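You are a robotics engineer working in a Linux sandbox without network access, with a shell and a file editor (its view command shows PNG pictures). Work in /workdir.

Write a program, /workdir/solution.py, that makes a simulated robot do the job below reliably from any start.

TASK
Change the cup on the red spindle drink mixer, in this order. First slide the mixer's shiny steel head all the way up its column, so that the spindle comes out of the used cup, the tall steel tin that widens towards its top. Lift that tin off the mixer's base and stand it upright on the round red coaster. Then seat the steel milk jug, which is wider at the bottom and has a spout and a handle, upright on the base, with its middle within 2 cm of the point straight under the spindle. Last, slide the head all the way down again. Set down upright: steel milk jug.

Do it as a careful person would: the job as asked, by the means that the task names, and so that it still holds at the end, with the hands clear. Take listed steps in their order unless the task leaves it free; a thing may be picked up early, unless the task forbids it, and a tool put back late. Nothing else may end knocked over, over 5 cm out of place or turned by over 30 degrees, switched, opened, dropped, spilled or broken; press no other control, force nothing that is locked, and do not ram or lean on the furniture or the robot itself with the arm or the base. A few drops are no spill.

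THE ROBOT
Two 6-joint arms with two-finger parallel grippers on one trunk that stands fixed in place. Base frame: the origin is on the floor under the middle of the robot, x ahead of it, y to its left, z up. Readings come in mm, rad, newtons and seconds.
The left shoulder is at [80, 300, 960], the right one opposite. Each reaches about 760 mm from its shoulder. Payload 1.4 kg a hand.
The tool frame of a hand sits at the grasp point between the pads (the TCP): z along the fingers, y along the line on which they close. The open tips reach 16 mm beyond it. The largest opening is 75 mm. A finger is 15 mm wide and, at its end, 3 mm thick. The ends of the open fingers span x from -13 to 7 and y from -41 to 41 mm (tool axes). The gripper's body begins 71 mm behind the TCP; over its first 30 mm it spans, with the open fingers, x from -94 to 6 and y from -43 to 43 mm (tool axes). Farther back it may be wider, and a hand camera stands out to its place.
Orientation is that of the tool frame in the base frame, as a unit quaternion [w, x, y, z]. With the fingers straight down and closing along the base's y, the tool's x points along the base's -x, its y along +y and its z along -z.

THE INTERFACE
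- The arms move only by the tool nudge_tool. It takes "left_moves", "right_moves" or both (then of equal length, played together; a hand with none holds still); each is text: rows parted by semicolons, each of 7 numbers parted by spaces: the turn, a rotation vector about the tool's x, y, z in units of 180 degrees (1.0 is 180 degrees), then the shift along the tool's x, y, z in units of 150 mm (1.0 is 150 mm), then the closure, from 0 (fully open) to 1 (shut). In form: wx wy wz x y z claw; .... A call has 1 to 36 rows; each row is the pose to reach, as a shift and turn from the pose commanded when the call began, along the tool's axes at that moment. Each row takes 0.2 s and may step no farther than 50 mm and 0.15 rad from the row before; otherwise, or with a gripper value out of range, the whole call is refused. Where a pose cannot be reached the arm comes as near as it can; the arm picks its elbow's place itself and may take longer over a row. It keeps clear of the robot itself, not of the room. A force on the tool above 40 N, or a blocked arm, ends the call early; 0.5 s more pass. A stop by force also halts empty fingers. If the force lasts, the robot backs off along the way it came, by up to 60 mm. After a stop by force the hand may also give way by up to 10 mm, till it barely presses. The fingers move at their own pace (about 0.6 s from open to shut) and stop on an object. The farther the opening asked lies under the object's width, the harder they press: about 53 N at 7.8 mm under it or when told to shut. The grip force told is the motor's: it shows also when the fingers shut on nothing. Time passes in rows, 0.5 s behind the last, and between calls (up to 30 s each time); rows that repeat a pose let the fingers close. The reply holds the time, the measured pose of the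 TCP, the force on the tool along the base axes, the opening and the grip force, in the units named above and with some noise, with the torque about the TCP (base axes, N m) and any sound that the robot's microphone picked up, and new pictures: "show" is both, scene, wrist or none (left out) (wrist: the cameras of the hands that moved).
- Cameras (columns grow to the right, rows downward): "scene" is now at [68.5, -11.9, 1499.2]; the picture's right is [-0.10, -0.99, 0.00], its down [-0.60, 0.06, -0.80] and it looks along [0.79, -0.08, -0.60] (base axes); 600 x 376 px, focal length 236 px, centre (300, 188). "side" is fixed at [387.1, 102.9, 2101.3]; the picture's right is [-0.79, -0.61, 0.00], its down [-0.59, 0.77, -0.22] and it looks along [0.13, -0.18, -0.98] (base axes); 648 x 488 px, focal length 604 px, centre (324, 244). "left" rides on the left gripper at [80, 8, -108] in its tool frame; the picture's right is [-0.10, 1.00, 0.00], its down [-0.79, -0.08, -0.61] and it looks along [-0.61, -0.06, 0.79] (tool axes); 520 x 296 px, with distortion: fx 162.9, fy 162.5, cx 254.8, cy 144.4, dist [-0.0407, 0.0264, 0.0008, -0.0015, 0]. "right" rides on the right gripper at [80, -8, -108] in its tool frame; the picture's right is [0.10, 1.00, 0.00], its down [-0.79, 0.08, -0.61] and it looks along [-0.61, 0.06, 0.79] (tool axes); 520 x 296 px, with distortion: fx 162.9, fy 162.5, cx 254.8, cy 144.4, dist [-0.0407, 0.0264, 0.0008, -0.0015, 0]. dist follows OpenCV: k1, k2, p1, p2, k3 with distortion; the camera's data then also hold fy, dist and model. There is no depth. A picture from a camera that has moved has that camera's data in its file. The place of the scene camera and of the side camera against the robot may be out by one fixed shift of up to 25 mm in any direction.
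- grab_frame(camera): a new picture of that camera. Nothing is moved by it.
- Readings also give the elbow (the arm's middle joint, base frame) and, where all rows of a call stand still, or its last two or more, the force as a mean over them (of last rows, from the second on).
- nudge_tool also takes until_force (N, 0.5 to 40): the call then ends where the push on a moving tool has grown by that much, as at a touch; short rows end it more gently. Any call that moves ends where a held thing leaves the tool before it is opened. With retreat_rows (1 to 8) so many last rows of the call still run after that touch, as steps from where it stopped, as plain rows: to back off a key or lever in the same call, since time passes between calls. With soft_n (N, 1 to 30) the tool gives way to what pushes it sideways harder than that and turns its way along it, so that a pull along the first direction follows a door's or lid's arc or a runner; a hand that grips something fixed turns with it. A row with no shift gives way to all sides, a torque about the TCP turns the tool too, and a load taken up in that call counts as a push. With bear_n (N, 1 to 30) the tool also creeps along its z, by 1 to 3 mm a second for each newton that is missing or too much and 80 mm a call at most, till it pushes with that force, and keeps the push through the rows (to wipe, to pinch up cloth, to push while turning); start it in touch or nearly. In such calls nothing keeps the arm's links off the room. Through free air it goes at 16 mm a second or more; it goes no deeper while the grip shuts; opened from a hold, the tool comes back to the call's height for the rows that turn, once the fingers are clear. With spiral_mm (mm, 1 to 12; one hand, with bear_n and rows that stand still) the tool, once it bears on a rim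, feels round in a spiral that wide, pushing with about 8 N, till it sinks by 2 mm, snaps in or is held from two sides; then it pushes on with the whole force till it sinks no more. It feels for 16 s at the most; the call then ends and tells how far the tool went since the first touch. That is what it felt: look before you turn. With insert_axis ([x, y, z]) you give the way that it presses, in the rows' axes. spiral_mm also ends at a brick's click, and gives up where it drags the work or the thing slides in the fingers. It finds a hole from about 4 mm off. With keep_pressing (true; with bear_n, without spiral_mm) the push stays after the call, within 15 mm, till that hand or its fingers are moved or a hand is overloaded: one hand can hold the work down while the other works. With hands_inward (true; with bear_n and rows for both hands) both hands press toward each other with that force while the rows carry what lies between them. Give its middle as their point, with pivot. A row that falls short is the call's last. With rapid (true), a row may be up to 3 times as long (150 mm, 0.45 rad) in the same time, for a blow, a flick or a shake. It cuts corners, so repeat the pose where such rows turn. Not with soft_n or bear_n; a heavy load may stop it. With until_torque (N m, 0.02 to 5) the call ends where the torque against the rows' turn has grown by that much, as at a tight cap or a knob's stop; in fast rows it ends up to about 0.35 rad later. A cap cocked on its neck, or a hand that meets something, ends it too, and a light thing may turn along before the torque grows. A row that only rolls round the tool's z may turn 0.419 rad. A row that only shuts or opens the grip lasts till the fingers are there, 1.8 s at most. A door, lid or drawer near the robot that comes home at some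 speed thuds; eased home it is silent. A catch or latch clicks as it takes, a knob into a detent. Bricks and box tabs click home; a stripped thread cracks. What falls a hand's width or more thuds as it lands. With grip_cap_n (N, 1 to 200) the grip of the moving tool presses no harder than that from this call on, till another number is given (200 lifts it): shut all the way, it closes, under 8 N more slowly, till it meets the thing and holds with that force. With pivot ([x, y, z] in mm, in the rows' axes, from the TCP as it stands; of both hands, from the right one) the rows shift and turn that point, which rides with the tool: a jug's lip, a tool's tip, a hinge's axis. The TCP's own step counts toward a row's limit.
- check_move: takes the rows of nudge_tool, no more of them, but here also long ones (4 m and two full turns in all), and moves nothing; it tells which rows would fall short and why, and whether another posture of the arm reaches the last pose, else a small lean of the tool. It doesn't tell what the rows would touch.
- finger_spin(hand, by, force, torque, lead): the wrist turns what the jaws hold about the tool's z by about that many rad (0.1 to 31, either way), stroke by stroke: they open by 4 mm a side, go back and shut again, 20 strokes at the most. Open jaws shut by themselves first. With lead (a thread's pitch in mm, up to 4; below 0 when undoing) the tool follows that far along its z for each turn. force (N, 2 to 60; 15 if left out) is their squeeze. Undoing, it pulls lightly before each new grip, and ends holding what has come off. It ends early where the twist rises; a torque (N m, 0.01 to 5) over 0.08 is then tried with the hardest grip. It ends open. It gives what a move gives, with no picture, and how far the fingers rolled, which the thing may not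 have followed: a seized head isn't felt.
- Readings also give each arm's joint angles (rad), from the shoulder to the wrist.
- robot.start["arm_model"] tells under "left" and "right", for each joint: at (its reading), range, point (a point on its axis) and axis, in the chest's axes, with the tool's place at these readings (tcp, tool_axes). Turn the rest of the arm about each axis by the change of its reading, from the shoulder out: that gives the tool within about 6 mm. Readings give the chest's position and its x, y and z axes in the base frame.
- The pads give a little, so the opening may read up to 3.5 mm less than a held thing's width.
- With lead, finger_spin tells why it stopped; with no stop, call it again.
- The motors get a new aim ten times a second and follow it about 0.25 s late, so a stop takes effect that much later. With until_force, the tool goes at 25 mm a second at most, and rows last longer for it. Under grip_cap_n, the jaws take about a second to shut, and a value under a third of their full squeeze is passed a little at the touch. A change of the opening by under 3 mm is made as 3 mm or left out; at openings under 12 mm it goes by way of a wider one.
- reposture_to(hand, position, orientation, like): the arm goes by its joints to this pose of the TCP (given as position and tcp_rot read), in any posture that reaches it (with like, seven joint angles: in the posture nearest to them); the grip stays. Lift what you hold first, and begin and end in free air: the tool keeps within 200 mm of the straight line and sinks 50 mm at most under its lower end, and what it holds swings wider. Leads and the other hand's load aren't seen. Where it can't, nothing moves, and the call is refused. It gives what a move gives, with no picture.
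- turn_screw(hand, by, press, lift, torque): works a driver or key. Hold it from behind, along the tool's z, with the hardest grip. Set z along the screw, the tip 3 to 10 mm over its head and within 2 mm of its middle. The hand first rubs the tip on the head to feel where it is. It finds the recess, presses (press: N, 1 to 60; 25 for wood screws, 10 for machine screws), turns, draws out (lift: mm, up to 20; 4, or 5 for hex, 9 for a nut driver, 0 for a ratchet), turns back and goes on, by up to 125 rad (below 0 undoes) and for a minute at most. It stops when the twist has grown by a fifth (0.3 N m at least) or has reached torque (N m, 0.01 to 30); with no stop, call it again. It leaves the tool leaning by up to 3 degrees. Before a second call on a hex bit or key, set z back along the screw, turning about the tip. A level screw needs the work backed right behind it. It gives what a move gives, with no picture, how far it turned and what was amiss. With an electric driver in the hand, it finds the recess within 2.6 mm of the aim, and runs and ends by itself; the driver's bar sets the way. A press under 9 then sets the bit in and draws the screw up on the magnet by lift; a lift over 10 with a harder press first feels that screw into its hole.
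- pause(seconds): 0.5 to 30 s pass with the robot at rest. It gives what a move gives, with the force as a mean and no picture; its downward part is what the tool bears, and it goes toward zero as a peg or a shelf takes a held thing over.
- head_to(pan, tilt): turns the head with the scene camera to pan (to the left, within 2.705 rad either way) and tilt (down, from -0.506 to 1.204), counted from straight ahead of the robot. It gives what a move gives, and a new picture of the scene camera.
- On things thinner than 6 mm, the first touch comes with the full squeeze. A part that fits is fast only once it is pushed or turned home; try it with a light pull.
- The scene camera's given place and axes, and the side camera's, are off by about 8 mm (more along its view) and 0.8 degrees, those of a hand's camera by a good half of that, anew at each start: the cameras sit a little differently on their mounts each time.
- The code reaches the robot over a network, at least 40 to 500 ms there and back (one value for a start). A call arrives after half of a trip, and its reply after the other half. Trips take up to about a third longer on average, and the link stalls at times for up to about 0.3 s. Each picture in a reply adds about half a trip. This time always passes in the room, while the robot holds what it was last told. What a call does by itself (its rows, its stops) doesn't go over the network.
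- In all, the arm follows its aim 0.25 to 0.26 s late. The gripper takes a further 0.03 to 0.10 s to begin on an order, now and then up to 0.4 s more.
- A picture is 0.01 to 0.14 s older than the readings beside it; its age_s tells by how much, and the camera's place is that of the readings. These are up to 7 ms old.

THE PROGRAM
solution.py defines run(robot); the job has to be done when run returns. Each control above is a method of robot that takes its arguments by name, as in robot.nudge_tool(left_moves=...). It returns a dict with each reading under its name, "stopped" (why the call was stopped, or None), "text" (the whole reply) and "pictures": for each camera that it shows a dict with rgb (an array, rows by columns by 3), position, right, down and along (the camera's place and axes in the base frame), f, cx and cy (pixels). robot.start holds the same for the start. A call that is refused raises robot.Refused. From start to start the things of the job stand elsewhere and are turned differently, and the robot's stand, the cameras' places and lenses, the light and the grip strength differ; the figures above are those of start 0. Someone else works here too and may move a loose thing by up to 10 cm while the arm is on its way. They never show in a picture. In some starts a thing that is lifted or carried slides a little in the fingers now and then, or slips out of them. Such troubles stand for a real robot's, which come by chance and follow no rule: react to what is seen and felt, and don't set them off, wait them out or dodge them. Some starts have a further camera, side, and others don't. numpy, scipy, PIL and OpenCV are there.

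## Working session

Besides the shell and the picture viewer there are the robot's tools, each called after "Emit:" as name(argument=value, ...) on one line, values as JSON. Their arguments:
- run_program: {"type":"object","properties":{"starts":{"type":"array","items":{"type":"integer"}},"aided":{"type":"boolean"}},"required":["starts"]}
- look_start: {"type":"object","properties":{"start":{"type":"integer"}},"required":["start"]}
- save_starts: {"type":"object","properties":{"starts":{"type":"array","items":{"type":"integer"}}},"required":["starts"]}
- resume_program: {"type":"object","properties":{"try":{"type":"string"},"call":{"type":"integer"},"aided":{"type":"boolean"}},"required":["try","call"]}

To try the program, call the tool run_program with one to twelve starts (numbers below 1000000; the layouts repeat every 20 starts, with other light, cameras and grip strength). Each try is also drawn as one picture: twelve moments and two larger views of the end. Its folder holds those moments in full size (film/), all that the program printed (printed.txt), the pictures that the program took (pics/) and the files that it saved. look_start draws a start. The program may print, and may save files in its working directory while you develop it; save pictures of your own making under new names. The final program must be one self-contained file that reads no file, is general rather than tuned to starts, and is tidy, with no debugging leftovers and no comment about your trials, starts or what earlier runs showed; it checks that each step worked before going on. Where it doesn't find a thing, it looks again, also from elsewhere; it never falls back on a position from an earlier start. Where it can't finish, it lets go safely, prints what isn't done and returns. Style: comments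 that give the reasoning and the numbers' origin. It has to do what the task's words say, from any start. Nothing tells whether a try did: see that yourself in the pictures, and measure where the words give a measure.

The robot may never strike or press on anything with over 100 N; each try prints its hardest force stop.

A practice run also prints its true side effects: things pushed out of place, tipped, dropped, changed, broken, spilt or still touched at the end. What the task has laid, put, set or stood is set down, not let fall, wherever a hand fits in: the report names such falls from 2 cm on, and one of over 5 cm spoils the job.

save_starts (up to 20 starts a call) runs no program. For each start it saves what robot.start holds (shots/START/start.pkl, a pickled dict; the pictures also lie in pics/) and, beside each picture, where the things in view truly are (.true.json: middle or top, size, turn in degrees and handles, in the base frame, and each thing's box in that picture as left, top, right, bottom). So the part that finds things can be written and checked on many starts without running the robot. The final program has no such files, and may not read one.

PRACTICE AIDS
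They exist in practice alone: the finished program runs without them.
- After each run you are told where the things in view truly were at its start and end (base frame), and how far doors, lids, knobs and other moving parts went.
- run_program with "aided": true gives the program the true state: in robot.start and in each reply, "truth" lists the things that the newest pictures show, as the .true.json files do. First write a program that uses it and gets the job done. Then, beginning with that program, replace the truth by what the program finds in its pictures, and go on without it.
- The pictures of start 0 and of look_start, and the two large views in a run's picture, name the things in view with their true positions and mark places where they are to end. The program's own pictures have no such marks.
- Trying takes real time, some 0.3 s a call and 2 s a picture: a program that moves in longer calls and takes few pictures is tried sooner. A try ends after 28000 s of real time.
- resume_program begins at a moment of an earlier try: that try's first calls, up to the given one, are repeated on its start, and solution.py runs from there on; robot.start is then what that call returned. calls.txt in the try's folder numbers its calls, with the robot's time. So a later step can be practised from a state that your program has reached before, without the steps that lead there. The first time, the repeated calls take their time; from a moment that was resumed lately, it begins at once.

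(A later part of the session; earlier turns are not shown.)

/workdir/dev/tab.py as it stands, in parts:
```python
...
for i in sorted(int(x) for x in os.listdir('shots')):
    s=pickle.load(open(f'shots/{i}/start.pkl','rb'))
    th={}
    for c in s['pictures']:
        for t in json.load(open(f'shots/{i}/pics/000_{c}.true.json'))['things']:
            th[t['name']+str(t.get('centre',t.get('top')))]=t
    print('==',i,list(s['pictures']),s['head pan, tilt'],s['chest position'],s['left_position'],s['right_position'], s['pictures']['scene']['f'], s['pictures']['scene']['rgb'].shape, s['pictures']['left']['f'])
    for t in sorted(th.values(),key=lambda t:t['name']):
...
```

View /workdir/dev/m0.png

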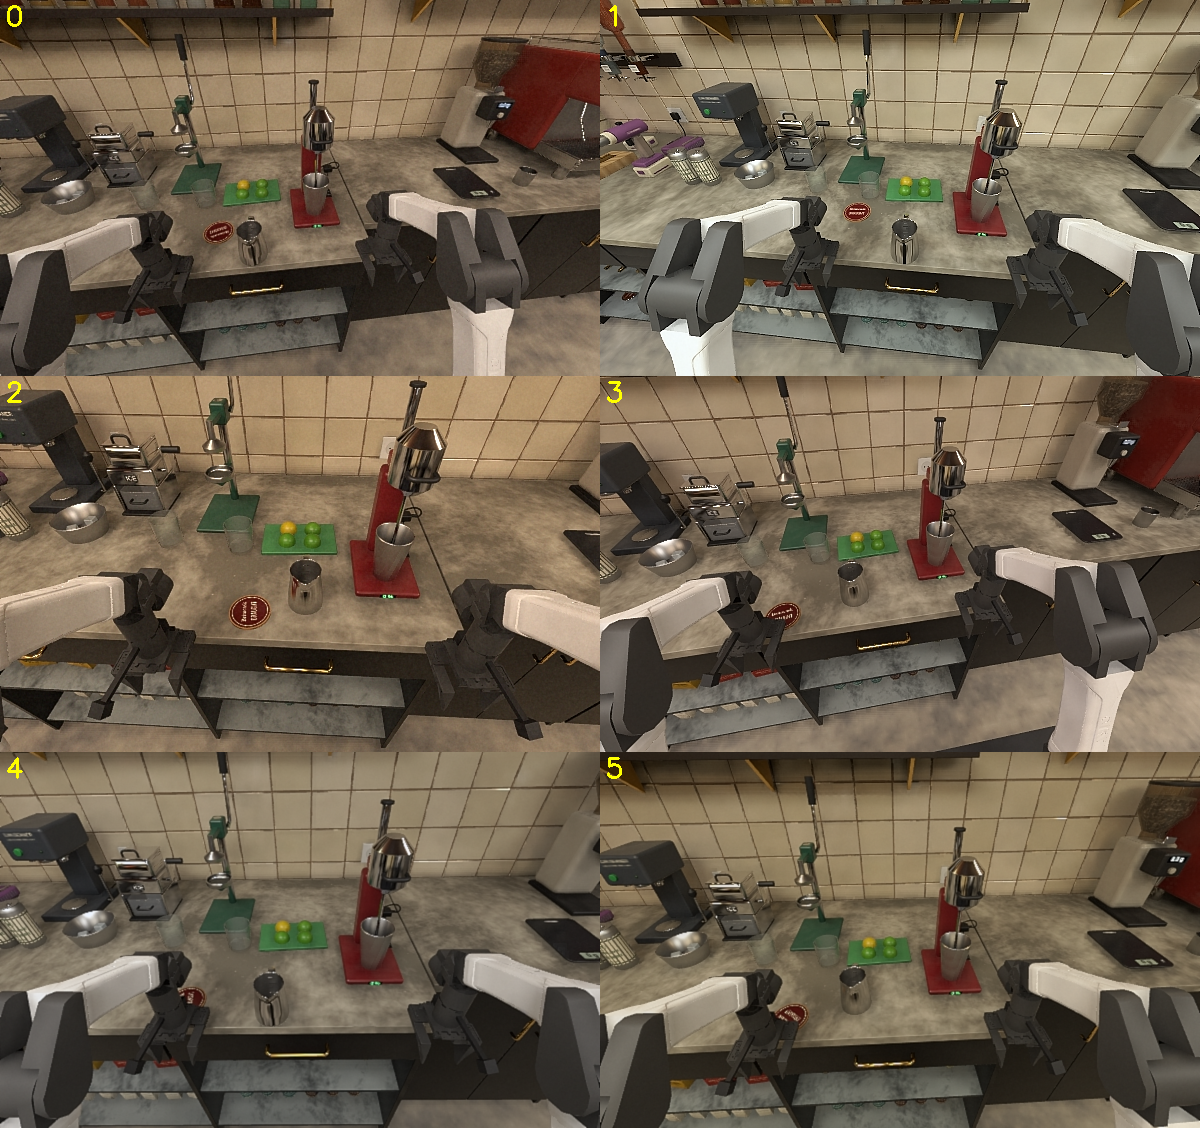

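View /workdir/dev/m2.png

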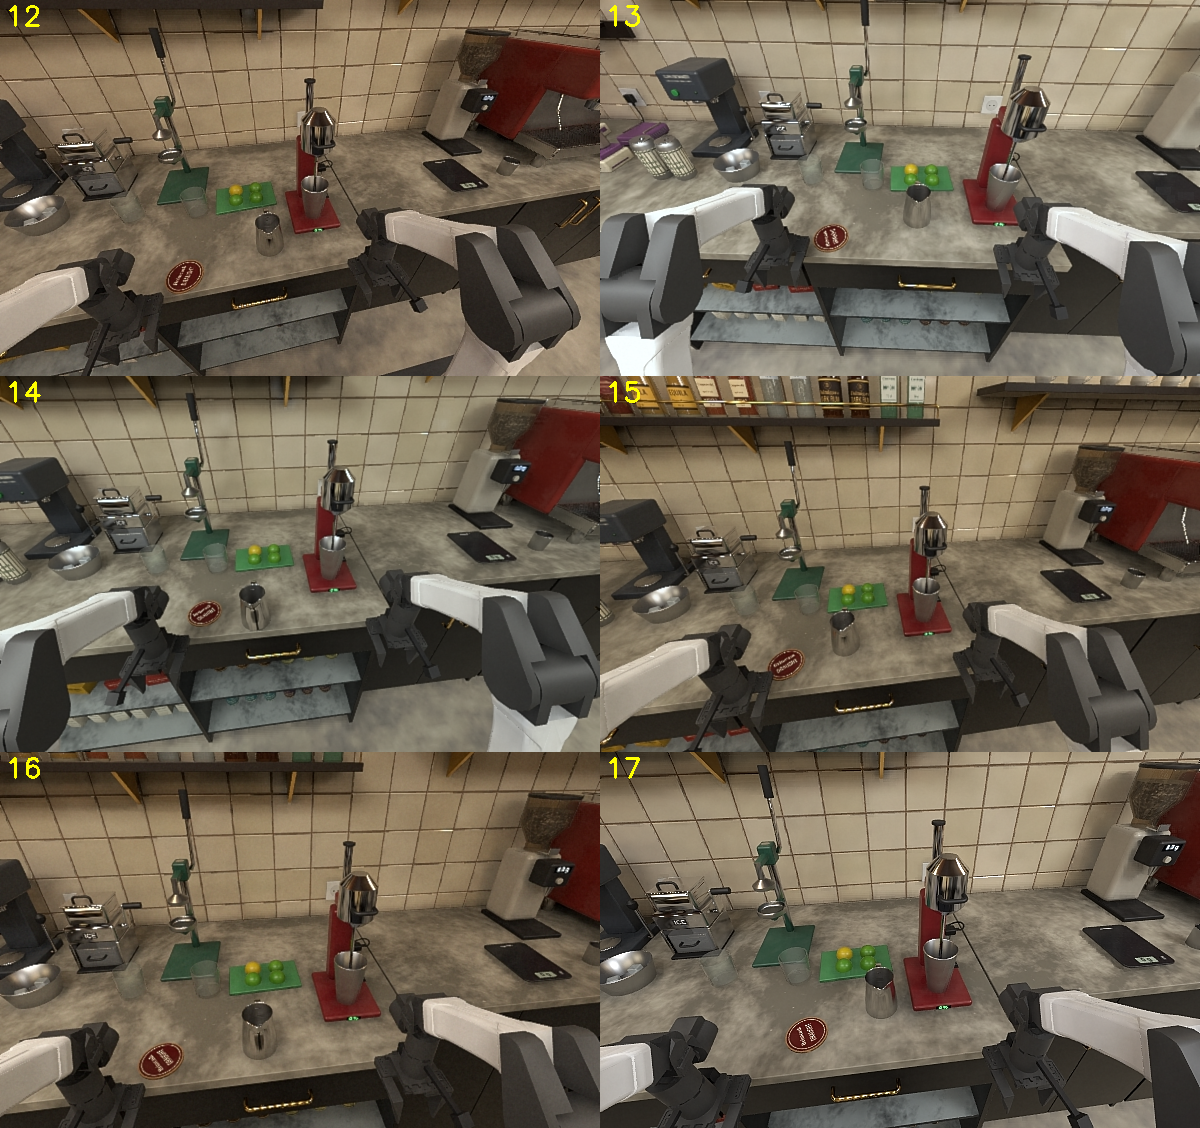

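```bash
cd /workdir; cat > dev/z.py <<'E'
import pickle, numpy as np, cv2, json
def crop(i,cam,name,sc,pad=12):
    s=pickle.load(open(f'shots/{i}/start.pkl','rb'))
    t=[t for t in json.load(open(f'shots/{i}/pics/000_{cam}.true.json'))['things'] if t['name']==name]
    if not t: return np.zeros((10,10,3),np.uint8)
    l,tp,r,b=t[0]['box']
    im=s['pictures'][cam]['rgb'][max(tp-pad,0):b+pad,max(l-pad,0):r+pad]
    return cv2.resize(im,None,fx=sc,fy=sc,interpolation=cv2.INTER_CUBIC)
def row(ims):
    h=max(i.shape[0] for i in ims)
    return np.hstack([np.pad(i,((0,h-i.shape[0]),(0,4),(0,0))) for i in ims])
if __name__=='__main__':
    cv2.imwrite('dev/a.png',row([crop(i,'scene','drink mixer',4) for i in (2,17,13)])[...,::-1])
    cv2.imwrite('dev/b.png',row([crop(i,'scene','steel milk jug',5) for i in (2,17,4,16)])[...,::-1])
    ims=[]
    for i in range(20):
        s=pickle.load(open(f'shots/{i}/start.pkl','rb'))
        im=s['pictures']['side']['rgb'].copy()
        print(i,im.shape,{k:v for k,v in s['pictures']['side'].items() if k in('position','along','f')}, s['pictures']['scene']['position'])
        cv2.putText(im,str(i),(5,25),0,0.9,(255,255,0),2)
        ims.append(cv2.resize(im,(648,488)))
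    g=ims[1:7]
    cv2.imwrite('dev/c.png',np.vstack([np.hstack(g[j:j+2]) for j in (0,2,4)])[...,::-1])
E
python3 dev/z.py
```

```text
0 (488, 648, 3) {'position': array([ 387.1,  102.9, 2101.3]), 'along': array([ 0.1346, -0.1757, -0.9752]), 'f': 604.2} [  68.5  -11.9 1499.2]
1 (488, 648, 3) {'position': array([ 379.2,   72.4, 2131. ]), 'along': array([ 0.1769, -0.1252, -0.9762]), 'f': 617.3} [  68.7   12.3 1499.5]
2 (488, 648, 3) {'position': array([ 521.7,  144.8, 2113.1]), 'along': array([-0.1093, -0.2224, -0.9688]), 'f': 646.2} [  62.     5.8 1486.8]
3 (488, 648, 3) {'position': array([ 437.1,   32.3, 2116.9]), 'along': array([ 0.0472, -0.1658, -0.985 ]), 'f': 506.7} [  62.2  -17.8 1489.2]
4 (488, 648, 3) {'position': array([ 454.1,   95.2, 2135.8]), 'along': array([ 0.0183, -0.1136, -0.9934]), 'f': 509.9} [6.7700e+01 1.0000e+00 1.4962e+03]
5 (488, 648, 3) {'position': array([ 615. ,  146.3, 2116.9]), 'along': array([-0.1068, -0.2055, -0.9728]), 'f': 505.4} [  70.6   -6.3 1502.7]
6 (488, 648, 3) {'position': array([ 585.8,  209.3, 2123.9]), 'along': array([-0.0712, -0.2331, -0.9698]), 'f': 495.5} [  65.9  -12.1 1494.2]
7 (488, 648, 3) {'position': array([ 631.9,  306.3, 2076.2]), 'along': array([-0.1585, -0.336 , -0.9285]), 'f': 470.7} [  69.2   -4.6 1499.5]
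8 (488, 648, 3) {'position': array([ 524.8,  283.6, 2105.8]), 'along': array([-0.0321, -0.2941, -0.9552]), 'f': 512.6} [  69.3   15.8 1501.8]
9 (488, 648, 3) {'position': array([ 246.2,   95.1, 2095.1]), 'along': array([ 0.3406, -0.1559, -0.9272]), 'f': 571.6} [  73.2   13.6 1510.4]
10 (488, 648, 3) {'position': array([ 572.8,   33.2, 2126.3]), 'along': array([-0.0953, -0.1175, -0.9885]), 'f': 530.3} [6.5900e+01 3.0000e-01 1.4929e+03]
11 (488, 648, 3) {'position': array([ 630.3,  328.2, 2055.4]), 'along': array([-0.1057, -0.4262, -0.8984]), 'f': 486.9} [  68.6  -17.6 1500.9]
12 (488, 648, 3) {'position': array([ 156.9,  -65.2, 2075.5]), 'along': array([ 0.3366,  0.0709, -0.939 ]), 'f': 670.4} [  64.   -22.4 1493.6]
13 (488, 648, 3) {'position': array([ 303. ,  -49.3, 2103.4]), 'along': array([ 0.2873, -0.042 , -0.9569]), 'f': 670.4} [  65.9    3.2 1492.9]
14 (488, 648, 3) {'position': array([ 460.7,  191.1, 2102.2]), 'along': array([ 0.0625, -0.2801, -0.9579]), 'f': 519.9} [  68.3  -14.2 1499.3]
15 (488, 648, 3) {'position': array([ 180. ,  141.7, 2045.2]), 'along': array([ 0.3818, -0.2114, -0.8997]), 'f': 491.4} [  73.2  -16.4 1511.5]
16 (488, 648, 3) {'position': array([ 300. ,  184.3, 2078.8]), 'along': array([ 0.2676, -0.2752, -0.9234]), 'f': 437.7} [  73.3  -17.4 1512. ]
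17 (488, 648, 3) {'position': array([ 315.9,   42.5, 2118.1]), 'along': array([ 0.1543, -0.1262, -0.9799]), 'f': 571.5} [  69.2  -13.7 1501.2]
18 (488, 648, 3) {'position': array([ 268.1,   43.9, 2082.1]), 'along': array([ 0.3441, -0.1332, -0.9294]), 'f': 545.2} [  69.6  -10.7 1501.2]
19 (488, 648, 3) {'position': array([ 261.4,   58.9, 2112.4]), 'along': array([ 0.3287, -0.0678, -0.942 ]), 'f': 670.4} [  63.3  -13.2 1489.7]
```

View /workdir/dev/a.png

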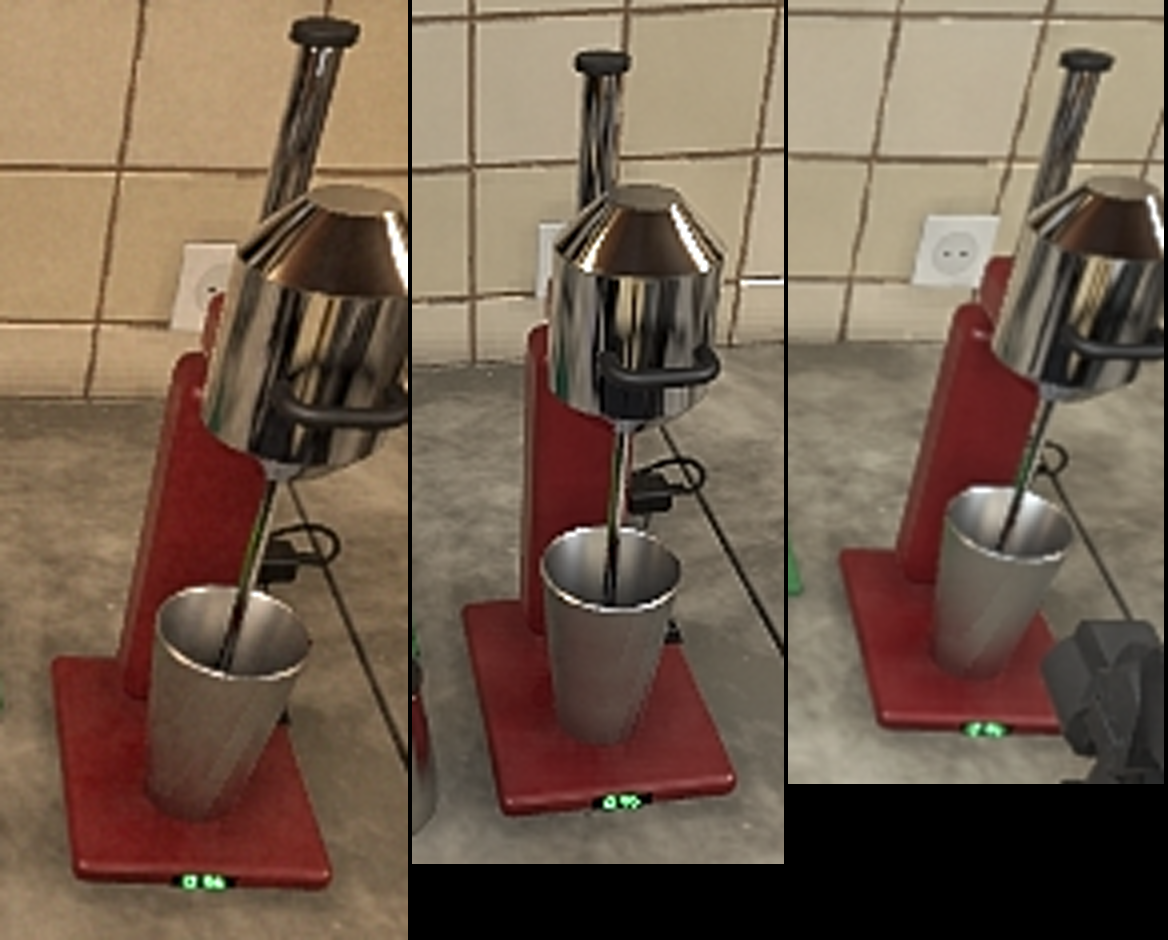

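View /workdir/dev/b.png

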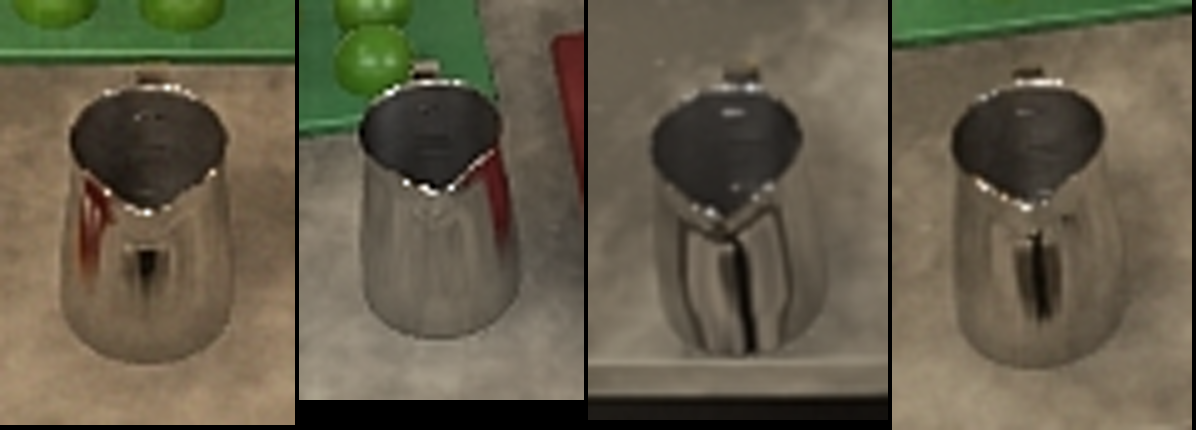

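View /workdir/dev/c.png

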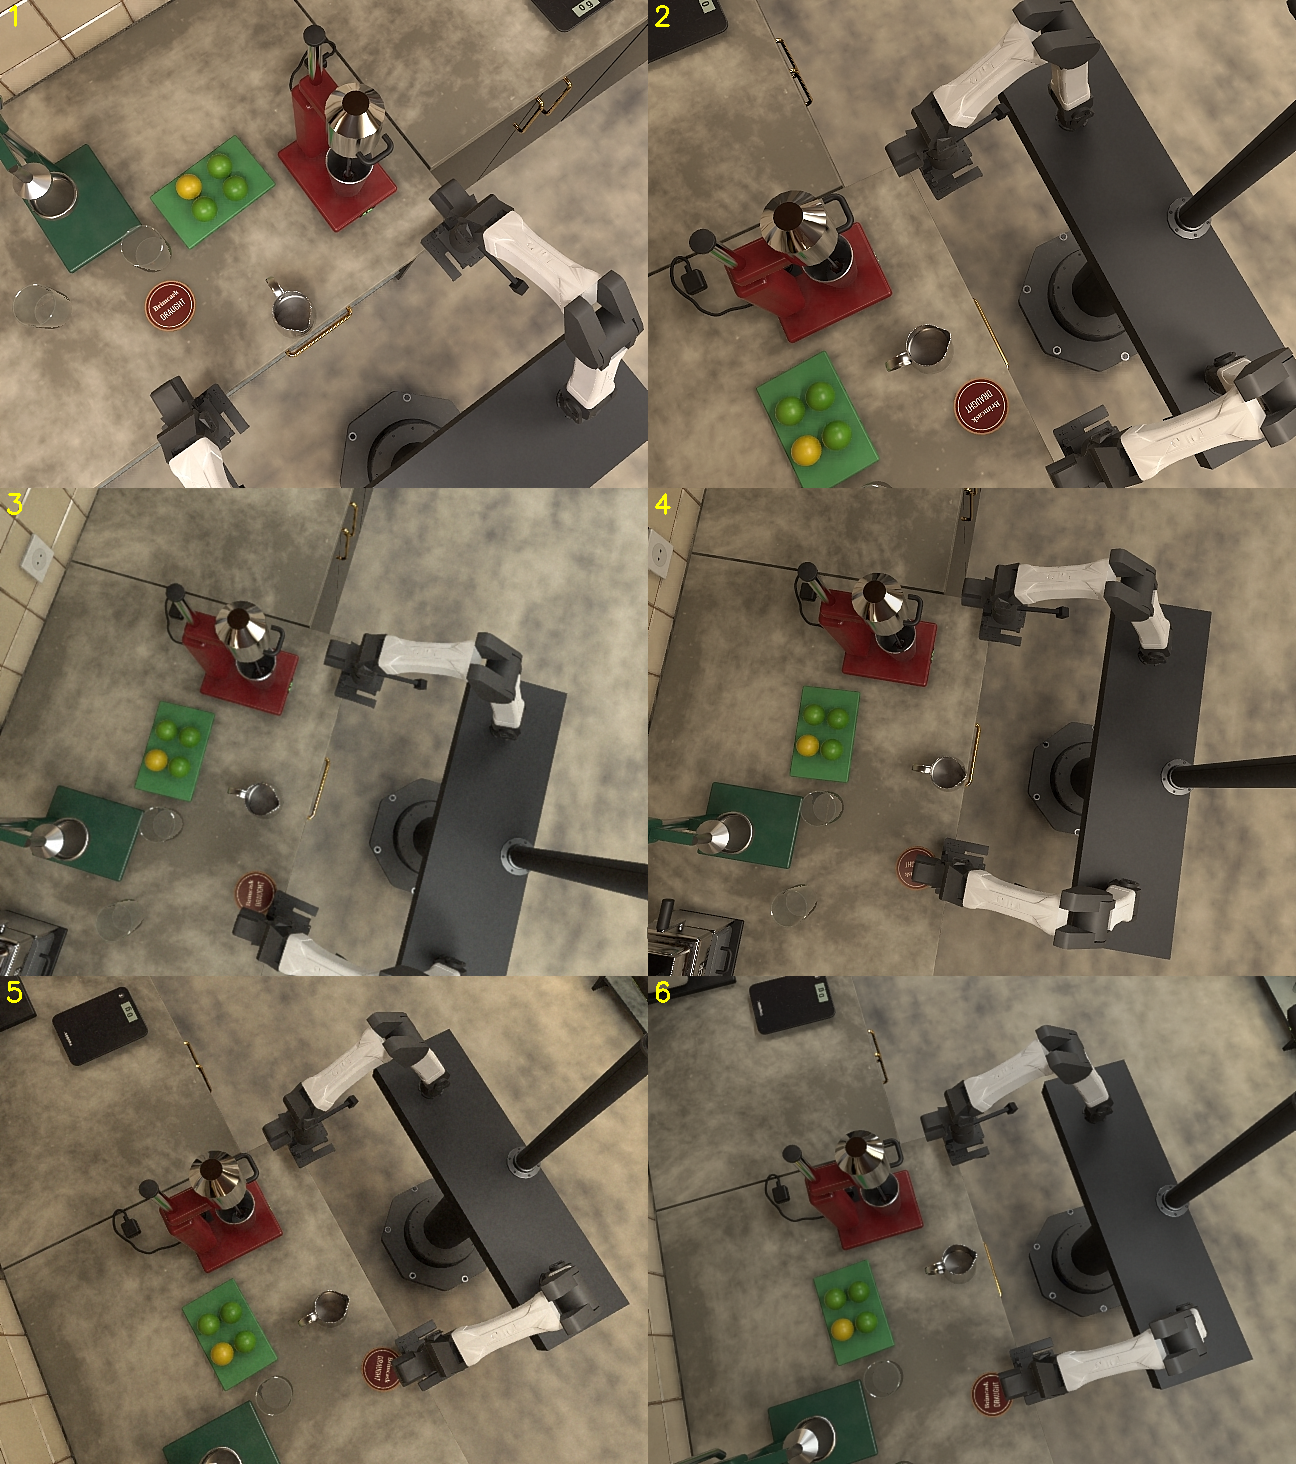

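```bash
cd /workdir; cat > dev/kin.py <<'E'
import numpy as np, pickle
from scipy.spatial.transform import Rotation as Rot
from scipy.optimize import least_squares
S=pickle.load(open('/workdir/shots/0/start.pkl','rb'))
J=[0,1,3,4,5,6]
class Kin:
    def __init__(s,side,start=S):
        m=start['arm_model'][side]
        s.at=np.array(m['at'])[J]; s.rng=np.array(m['range'])[J]
        s.pt=np.array(m['point'])[J]+[0,0,960]; s.ax=np.array(m['axis'])[J]; s.ax/=np.linalg.norm(s.ax,axis=1)[:,None]
        s.p=np.array(m['tcp'])+[0,0,960]; s.R=Rot.from_matrix(np.array(m['tool_axes']).T).as_matrix()
    def fk(s,q,pts=False):
        R=np.eye(3); t=np.zeros(3); P=[];A=[]
        for i in range(6):
            P.append(R@s.pt[i]+t);A.append(R@s.ax[i])
            r=Rot.from_rotvec(s.ax[i]*(q[i]-s.at[i])).as_matrix()
            t=t+R@(s.pt[i]-r@s.pt[i]); R=R@r
        if pts: return R@s.p+t,R@s.R,np.array(P),np.array(A)
        return R@s.p+t,R@s.R
    def ik(s,p,R,q0=None):
        q=s.at.copy() if q0 is None else q0.copy()
        for k in range(100):
            pp,RR,P,A=s.fk(q,True)
            e=np.r_[p-pp,200*Rot.from_matrix(R@RR.T).as_rotvec()]
            if np.linalg.norm(e)<0.05: break
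            Jm=np.vstack([np.cross(A,pp-P).T,200*A.T])
            dq=np.linalg.solve(Jm.T@Jm+100*np.eye(6),Jm.T@e)
            dq*=min(1,0.3/np.abs(dq).max())
            q=np.clip(q+dq,s.rng[:,0],s.rng[:,1])
        return q,np.linalg.norm(e)
def ori(yaw,pitch,roll=0):
    y,p=np.radians([yaw,pitch])
    z=np.array([np.cos(p)*np.cos(y),np.cos(p)*np.sin(y),-np.sin(p)]); yy=np.array([-np.sin(y),np.cos(y),0])
    return np.c_[np.cross(yy,z),yy,z]@Rot.from_euler('z',roll,degrees=True).as_matrix()
if __name__=='__main__':
    np.set_printoptions(precision=2,suppress=True)
    k=Kin('right')
    for z in (960,1000,1040,1100,1220,1340):
        print('z',z)
        for pitch in (-20,-10,0,10,20,30,45,60,90):
            ok=[x for x in range(250,860,10) if k.ik(np.array([x,-300,z]),ori(0,pitch))[1]<1]
            print('  pitch',pitch,(ok[0],ok[-1]) if ok else None, k.ik(np.array([650,-300,z]),ori(0,pitch))[0])
E
python3 dev/kin.py
```

```text
z 960
  pitch -20 (680, 830) [-0.    0.85  1.99 -1.54  1.57  0.  ]
  pitch -10 (570, 840) [-0.    0.71  2.02 -1.33  1.57  0.  ]
  pitch 0 (400, 830) [-0.    0.59  1.98 -1.01  1.57  0.  ]
  pitch 10 (290, 810) [-0.    0.53  1.88 -0.67  1.57 -0.  ]
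  pitch 20 (260, 790) [-0.    0.52  1.73 -0.33  1.57 -0.  ]
  pitch 30 (250, 750) [-0.    0.56  1.51  0.02  1.57 -0.  ]
  pitch 45 (250, 690) [-0.    0.75  1.04  0.57  1.57 -0.  ]
  pitch 60 (250, 620) [-0.    1.04  0.43  1.12  1.57 -0.  ]
  pitch 90 (250, 460) [-0.    1.07  0.43  1.39  1.57 -0.  ]
z 1000
  pitch -20 (640, 830) [-0.    0.72  2.   -1.5   1.57  0.  ]
  pitch -10 (400, 830) [-0.    0.59  2.   -1.2   1.57  0.  ]
  pitch 0 (300, 830) [-0.    0.5   1.94 -0.87  1.57  0.  ]
  pitch 10 (270, 810) [-0.    0.45  1.82 -0.53  1.57 -0.  ]
  pitch 20 (250, 780) [-0.    0.46  1.64 -0.18  1.57 -0.  ]
  pitch 30 (250, 740) [-0.    0.53  1.4   0.17  1.57 -0.  ]
  pitch 45 (250, 670) [-0.    0.77  0.83  0.75  1.57 -0.  ]
  pitch 60 (250, 600) [-0.    0.97  0.43  1.16  1.57 -0.  ]
  pitch 90 (250, 410) [-0.    1.01  0.43  1.39  1.57 -0.  ]
z 1040
  pitch -20 (570, 830) [-0.    0.61  1.99 -1.37  1.57  0.  ]
  pitch -10 (350, 830) [-0.    0.49  1.97 -1.06  1.57  0.  ]
  pitch 0 (290, 820) [-0.    0.42  1.88 -0.73  1.57  0.  ]
  pitch 10 (250, 790) [-0.    0.39  1.73 -0.38  1.57 -0.  ]
  pitch 20 (250, 760) [-0.    0.43  1.53 -0.04  1.57 -0.  ]
  pitch 30 (250, 720) [-0.    0.52  1.25  0.32  1.57 -0.  ]
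  pitch 45 (250, 650) [-0.    0.92  0.39  1.04  1.57 -0.  ]
  pitch 60 (250, 570) [-0.    0.9   0.43  1.2   1.57 -0.  ]
  pitch 90 None [-0.    0.95  0.43  1.39  1.57 -0.  ]
z 1100
  pitch -20 (300, 820) [-0.    0.46  1.92 -1.16  1.57  0.  ]
  pitch -10 (280, 820) [-0.    0.37  1.86 -0.84  1.57  0.  ]
  pitch 0 (250, 800) [-0.    0.33  1.74 -0.5   1.57  0.  ]
  pitch 10 (250, 770) [-0.    0.35  1.56 -0.16  1.57 -0.  ]
  pitch 20 (250, 730) [-0.    0.42  1.3   0.2   1.57 -0.  ]
  pitch 30 (250, 680) [-0.    0.58  0.93  0.59  1.57 -0.  ]
  pitch 45 (250, 600) [-0.    0.81  0.43  1.07  1.57 -0.  ]
  pitch 60 (250, 520) [-0.    0.82  0.43  1.24  1.57 -0.  ]
  pitch 90 None [-0.    0.86  0.43  1.39  1.57 -0.  ]
z 1220
  pitch -20 (250, 780) [-0.    0.3   1.64 -0.72  1.57  0.  ]
  pitch -10 (250, 770) [-0.    0.28  1.5  -0.38  1.57  0.  ]
  pitch 0 (250, 730) [-0.    0.32  1.28 -0.03  1.57  0.  ]
  pitch 10 (250, 690) [-0.    0.44  0.94  0.37  1.57 -0.  ]
  pitch 20 (250, 630) [-0.    0.68  0.38  0.84  1.57 -0.  ]
  pitch 30 (250, 570) [-0.    0.65  0.43  0.94  1.57 -0.  ]
  pitch 45 (280, 440) [-0.    0.65  0.43  1.12  1.57 -0.  ]
  pitch 60 None [-0.    0.66  0.43  1.3   1.57 -0.  ]
  pitch 90 None [-0.    0.71  0.43  1.39  1.57 -0.  ]
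z 1340
  pitch -20 (250, 710) [-0.    0.37  1.07 -0.21  1.57  0.  ]
  pitch -10 (250, 670) [-0.    0.47  0.72  0.21  1.57  0.  ]
  pitch 0 (250, 610) [-0.    0.72  0.14  0.69  1.57 -0.  ]
  pitch 10 (250, 530) [-0.    0.54  0.44  0.67  1.57 -0.  ]
  pitch 20 (260, 410) [-0.    0.53  0.43  0.82  1.57 -0.  ]
  pitch 30 None [-0.    0.53  0.43  0.95  1.57 -0.  ]
  pitch 45 None [-0.    0.53  0.43  1.13  1.57 -0.  ]
  pitch 60 None [-0.    0.54  0.43  1.31  1.57 -0.  ]
  pitch 90 None [ 0.    0.58  0.43  1.39  1.57 -0.  ]
```

```bash
cd /workdir; cat > dev/lib0.py <<'E'
import numpy as np, pickle, cv2
from scipy.spatial.transform import Rotation as Rot
np.set_printoptions(precision=1,suppress=True)
def ori(yaw,pitch,roll=0):
    y,p=np.radians([yaw,pitch])
    z=np.array([np.cos(p)*np.cos(y),np.cos(p)*np.sin(y),-np.sin(p)]); yy=np.array([-np.sin(y),np.cos(y),0])
    return np.c_[np.cross(yy,z),yy,z]@Rot.from_euler('z',roll,degrees=True).as_matrix()
class Bot:
    def __init__(s,robot):
        s.r=robot; s.last=robot.start; s.claw={'left':0.,'right':0.}; s.log=[robot.start]
    def pose(s,h):
        q=s.last[h+'_tcp_rot']
        return np.array(s.last[h+'_position'],float),Rot.from_quat([*q[1:],q[0]]).as_matrix()
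    def keep(s,r):
        if 'left_position' in r: s.last=r
        s.log.append(r); return r
    def go(s,h,p=None,R=None,claw=None,step=30,rot=0.12,hold=1,**kw):
        p0,R0=s.pose(h)
        p=p0 if p is None else np.array(p,float); R=R0 if R is None else R
        if claw is not None: s.claw[h]=claw
        d=R0.T@(p-p0); w=Rot.from_matrix(R0.T@R).as_rotvec()
        n=int(max(1,np.ceil(np.linalg.norm(d)/step),np.ceil(np.linalg.norm(w)/rot)))
        rows=[np.r_[w*f/np.pi,d*f/150,s.claw[h]] for f in list(np.arange(1,n+1)/n)+[1]*hold]
        r=s.keep(s.r.nudge_tool(**{h+'_moves':';'.join(' '.join('%.5f'%v for v in x) for x in rows)},**kw))
        p1,R1=s.pose(h)
        print('%5.1f'%r['time_s'],h,'aim',p,'err',p1-p,'rot',np.degrees(Rot.from_matrix(R1@R.T).as_rotvec()),'F',r[h+'_contact_force'],'op',r[h+'_opening'],r[h+'_gripper_force'],r['stopped'] or '')
        return r
    def pic(s,c):
        r=s.r.grab_frame(camera=c); s.log.append(r); return r['pictures'][c]
    def save(s):
        pickle.dump(s.log,open('log.pkl','wb'))
def thing(r,name):
    return [t for t in r['truth'] if t['name']==name][0]
E
cat > dev/e1.py <<'E'
def run(robot):
    b=Bot(robot)
    print(robot.start['truth'] if 'truth' in robot.start else robot.start.keys())
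    try:
        for h,sg in (('left',1),('right',-1)):
            b.go(h,[370,300*sg,1050],ori(0,70))
        # hands look at each other
        b.go('left',[380,120,1100],ori(-30,10))
        b.go('left',[380,120,1100],ori(-30,10))
        b.go('right',[340,-130,1100],ori(60,30))
        b.go('right',[340,-130,1100],ori(60,30),show='both')
        b.go('right',[330,-40,1100],ori(65,25),show='both')
        b.go('left',[380,120,1100],ori(-30,10),claw=1,hold=4)
        b.pic('right'); b.pic('left')
        b.go('left',[420,250,1100],ori(0,20),claw=0)
        b.go('right',[400,-190,1080],ori(10,25),show='both')
        b.go('right',[520,-190,1060],ori(0,25),show='both')
        b.go('right',[520,-190,1060],ori(0,25))
        b.go('right',[520,-190,1060],ori(0,25),show='wrist')
        b.go('right',[480,-190,1220],ori(0,-10,90),show='both')
        b.go('right',[480,-190,1220],ori(0,-10,90),show='wrist')
        b.go('left',[470,130,1060],ori(-25,35),show='both')
        print(b.last['text'])
    finally: b.save()
E
cat dev/lib0.py dev/e1.py > solution.py
```

```text
(no output)
```

Emit:
run_program(starts=[7], aided=true)

```text
start 7: the program ran to its end; ended at 33 s after 18 calls; force stops 0; side effects: none; picture: runs/002_start7/film.png
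truly, at the start (base frame, mm): mixer head middle [684.0, -190.0, 1215.0], slid to -0.0 (shut 0.0, open 120.0); mixing tin middle [670.0, -190.0, 985.0], turned 0.0 degrees; cork coaster middle [596.0, 265.0, 902.0], turned 166.0 degrees; steel milk jug middle [615.0, 88.0, 955.0], turned 0.0 degrees; drink mixer base top [670.0, -190.0, 920.0], turned -90.0 degrees; mixer spindle middle [670.0, -190.0, 1038.0], turned to 0.0 degrees (shut 0.0, open 360.0); mixer speed knob middle [760.0, -245.0, 933.0], turned to 0.0 degrees (shut 0.0, open 120.0); drink mixer middle [705.0, -190.0, 1116.0], turned -90.0 degrees; rocks glass middle [780.0, 210.0, 943.0], turned 0.0 degrees; garnish drawer middle [692.0, 24.0, 751.0], slid to 0.0 (shut 0.0, open 400.0); rocks glass middle [800.0, 430.0, 943.0], turned 0.0 degrees
truly, at the end (base frame, mm): mixer head middle [684.0, -190.0, 1215.0], slid to -0.0 (shut 0.0, open 120.0); mixing tin middle [670.0, -190.0, 985.0], turned 0.0 degrees; cork coaster middle [596.0, 265.0, 902.0], turned 166.0 degrees; steel milk jug middle [615.0, 88.0, 955.0], turned 0.0 degrees; drink mixer base top [670.0, -190.0, 920.0], turned -90.0 degrees; mixer spindle middle [670.0, -190.0, 1038.0], turned to 0.0 degrees (shut 0.0, open 360.0); drink mixer middle [705.0, -190.0, 1116.0], turned -90.0 degrees; rocks glass middle [780.0, 210.0, 943.0], turned 0.0 degrees; lime half middle [795.0, 75.0, 926.0], turned 0.0 degrees; mixer speed knob middle [760.0, -245.0, 933.0], turned to 0.0 degrees (shut 0.0, open 120.0); lime half middle [795.0, 0.0, 926.0], turned 0.0 degrees; garnish board middle [820.0, 40.0, 906.0], turned 3.0 degrees; garnish drawer middle [692.0, 24.0, 751.0], slid to 0.0 (shut 0.0, open 400.0); lemon half middle [853.0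, 75.0, 926.0], turned 0.0 degrees; lime half middle [853.0, 0.0, 926.0], turned 0.0 degrees
truly, parts that move: mixer head slides from 0 (shut) to 120 (open) mm: -0 at the start, -0 to -0 on the way, -0 at the end; mixer spindle turns from 0 (shut) to 360 (open) degrees: 0 at the start, 0 to 0 on the way, 0 at the end; mixer speed knob turns from 0 (shut) to 120 (open) degrees: 0 at the start, 0 to 0 on the way, 0 at the end; garnish drawer slides from 0 (shut) to 400 (open) mm: 0 at the start, 0 to 0 on the way, 0 at the end
0.7 -0.1] F [1.9, -0.6, -0.9] op 74.9 0.0 
  4.2 right aim [ 370. -300. 1050.] err [-0.1  0.3 -3.6] rot [-0.1  0.5  0.1] F [2.3, 0.1, 0.2] op 74.9 0.1 
  7.1 left aim [ 380.  120. 1100.] err [-0.9  0.6  3.9] rot [-0.2 -0.1  0.2] F [3.0, 0.3, 2.2] op 74.9 0.2 
  8.1 left aim [ 380.  120. 1100.] err [-0.6  0.3  1.2] rot [-0.3 -0.2  0.2] F [1.2, -0.1, 1.3] op 74.9 0.0 
 11.2 right aim [ 340. -130. 1100.] err [ 0.3 -3.4  3. ] rot [ 0.   0.2 -0.5] F [1.9, -0.2, 1.1] op 74.9 0.1 
 12.3 right aim [ 340. -130. 1100.] err [-1.   1.2  0.7] rot [-0.   0.   0.3] F [2.5, -1.4, 1.9] op 74.9 0.0 
 14.0 right aim [ 330.  -40. 1100.] err [-1.1  0.9  1.7] rot [ 0.2 -0.9  0.1] F [2.5, 1.1, 4.2] op 74.9 0.0 
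 15.9 left aim [ 380.  120. 1100.] err [0.  0.5 0. ] rot [ 0.2 -0.4 -0.1] F [-1.0, 0.4, 0.1] op 0.0 42.1 
 18.2 left aim [ 420.  250. 1100.] err [-1.6 -2.3 -1. ] rot [ 0.3 -0.  -0.6] F [-3.1, 0.3, -4.0] op 74.9 0.1 
 20.9 right aim [ 400. -190. 1080.] err [-0.7 -0.4  0.4] rot [-0.3  0.4  0.3] F [-1.9, -0.8, -0.7] op 74.9 0.1 
 23.0 right aim [ 520. -190. 1060.] err [-1.8  2.  -2.4] rot [0.  0.1 0.2] F [-4.8, -1.3, -1.6] op 74.9 0.2 
 24.3 right aim [ 520. -190. 1060.] err [ 0.9  0.1 -0.3] rot [ 0.1 -0.3 -0.2] F [-3.2, -1.6, -2.0] op 74.9 0.0 
 25.3 right aim [ 520. -190. 1060.] err [ 1.  -1.   0.1] rot [ 0.1 -0.3 -0.2] F [-1.4, -0.6, -1.3] op 74.9 0.1 
 29.1 right aim [ 480. -190. 1220.] err [ 5.1 -1.2 -1.7] rot [-0.5  0.8 -0.1] F [1.8, -0.2, -0.5] op 74.9 0.0 
 30.4 right aim [ 480. -190. 1220.] err [0.7 0.  1.4] rot [ 0.1  0.2 -0.1] F [3.4, -1.0, 2.5] op 74.9 0.0 
 32.3 left aim [ 470.  130. 1060.] err [2.7 6.  0.6] rot [-0.5 -0.4  1.2] F [-4.2, 2.3, -2.9] op 74.9 0.1 
time_s: 32.3
left_position: [472.7, 136.0, 1060.6]
left_tcp_rot: [0.456, 0.181, 0.866, -0.098]
left_contact_force: [-4.2, 2.3, -2.9]
left_ft_torque: [0.01, -0.07, 0.07]
left_opening: 74.9
left_gripper_force: 0.1
left_joint angles: [0.363, -0.005, 0.0, 1.782, 0.394, 1.525, -0.024]
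left_elbow: [77.0, 293.2, 1223.8]
right_position: [480.6, -189.9, 1221.3]
right_tcp_rot: [0.541, 0.456, 0.455, 0.541]
right_contact_force: [2.9, -0.2, 2.1]
right_ft_torque: [-0.05, 0.06, 0.06]
right_opening: 74.9
right_gripper_force: 0.0
right_joint angles: [0.253, -0.3, 0.0, 2.238, -0.543, 1.822, 1.527]
right_elbow: [3.9, -315.2, 1212.0]
left joints allow a turn about the tool's z of: [2.094, -2.094]
chest position: [0.1, -0.0, 960.2]
chest axes: [[1.0, 0.0, 0.0], [0.0, 1.0, 0.0], [0.0, 0.0, 1.0]]
head pan, tilt: [-0.04, 0.646]
```

```bash
cd /workdir; ls runs/002_start7 runs/002_start7/pics; cat > dev/view.py <<'E'
import sys, cv2, numpy as np, glob
# view.py out scale cols files...
sc=float(sys.argv[2]); cols=int(sys.argv[3])
ims=[]
for f in sys.argv[4:]:
    im=cv2.imread(f)
    if 'left' in f.split('/')[-1] or 'right' in f.split('/')[-1]: im=im[::-1,::-1].copy()
    im=cv2.resize(im,None,fx=sc,fy=sc,interpolation=cv2.INTER_CUBIC)
    cv2.putText(im,f.split('/')[-1][:-4],(5,18),0,0.6,(0,255,255),1); ims.append(im)
h=max(i.shape[0] for i in ims); w=max(i.shape[1] for i in ims)
ims=[np.pad(i,((0,h-i.shape[0]),(0,w-i.shape[1]),(0,0))) for i in ims]
while len(ims)%cols: ims.append(np.zeros_like(ims[0]))
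cv2.imwrite(sys.argv[1],np.vstack([np.hstack(ims[j:j+cols]) for j in range(0,len(ims),cols)]))
E
python3 dev/view.py dev/a.png 1.4 2 $(ls runs/002_start7/pics/*{left,right}.png | sort | tail -n +3)
```

```text
runs/002_start7:
calls.txt
film
film.png
log.pkl
pics
printed.txt
solution.py

runs/002_start7/pics:
000_left.json
000_left.png
000_right.json
000_right.png
000_scene.json
000_scene.png
000_side.json
000_side.png
007_right.json
007_right.png
007_scene.json
007_scene.png
008_right.json
008_right.png
008_scene.json
008_scene.png
010_right.json
010_right.png
011_left.json
011_left.png
013_right.json
013_right.png
013_scene.json
013_scene.png
014_right.json
014_right.png
014_scene.json
014_scene.png
016_right.json
016_right.png
017_right.json
017_right.png
017_scene.json
017_scene.png
018_right.json
018_right.png
019_left.json
019_left.png
019_scene.json
019_scene.png
```

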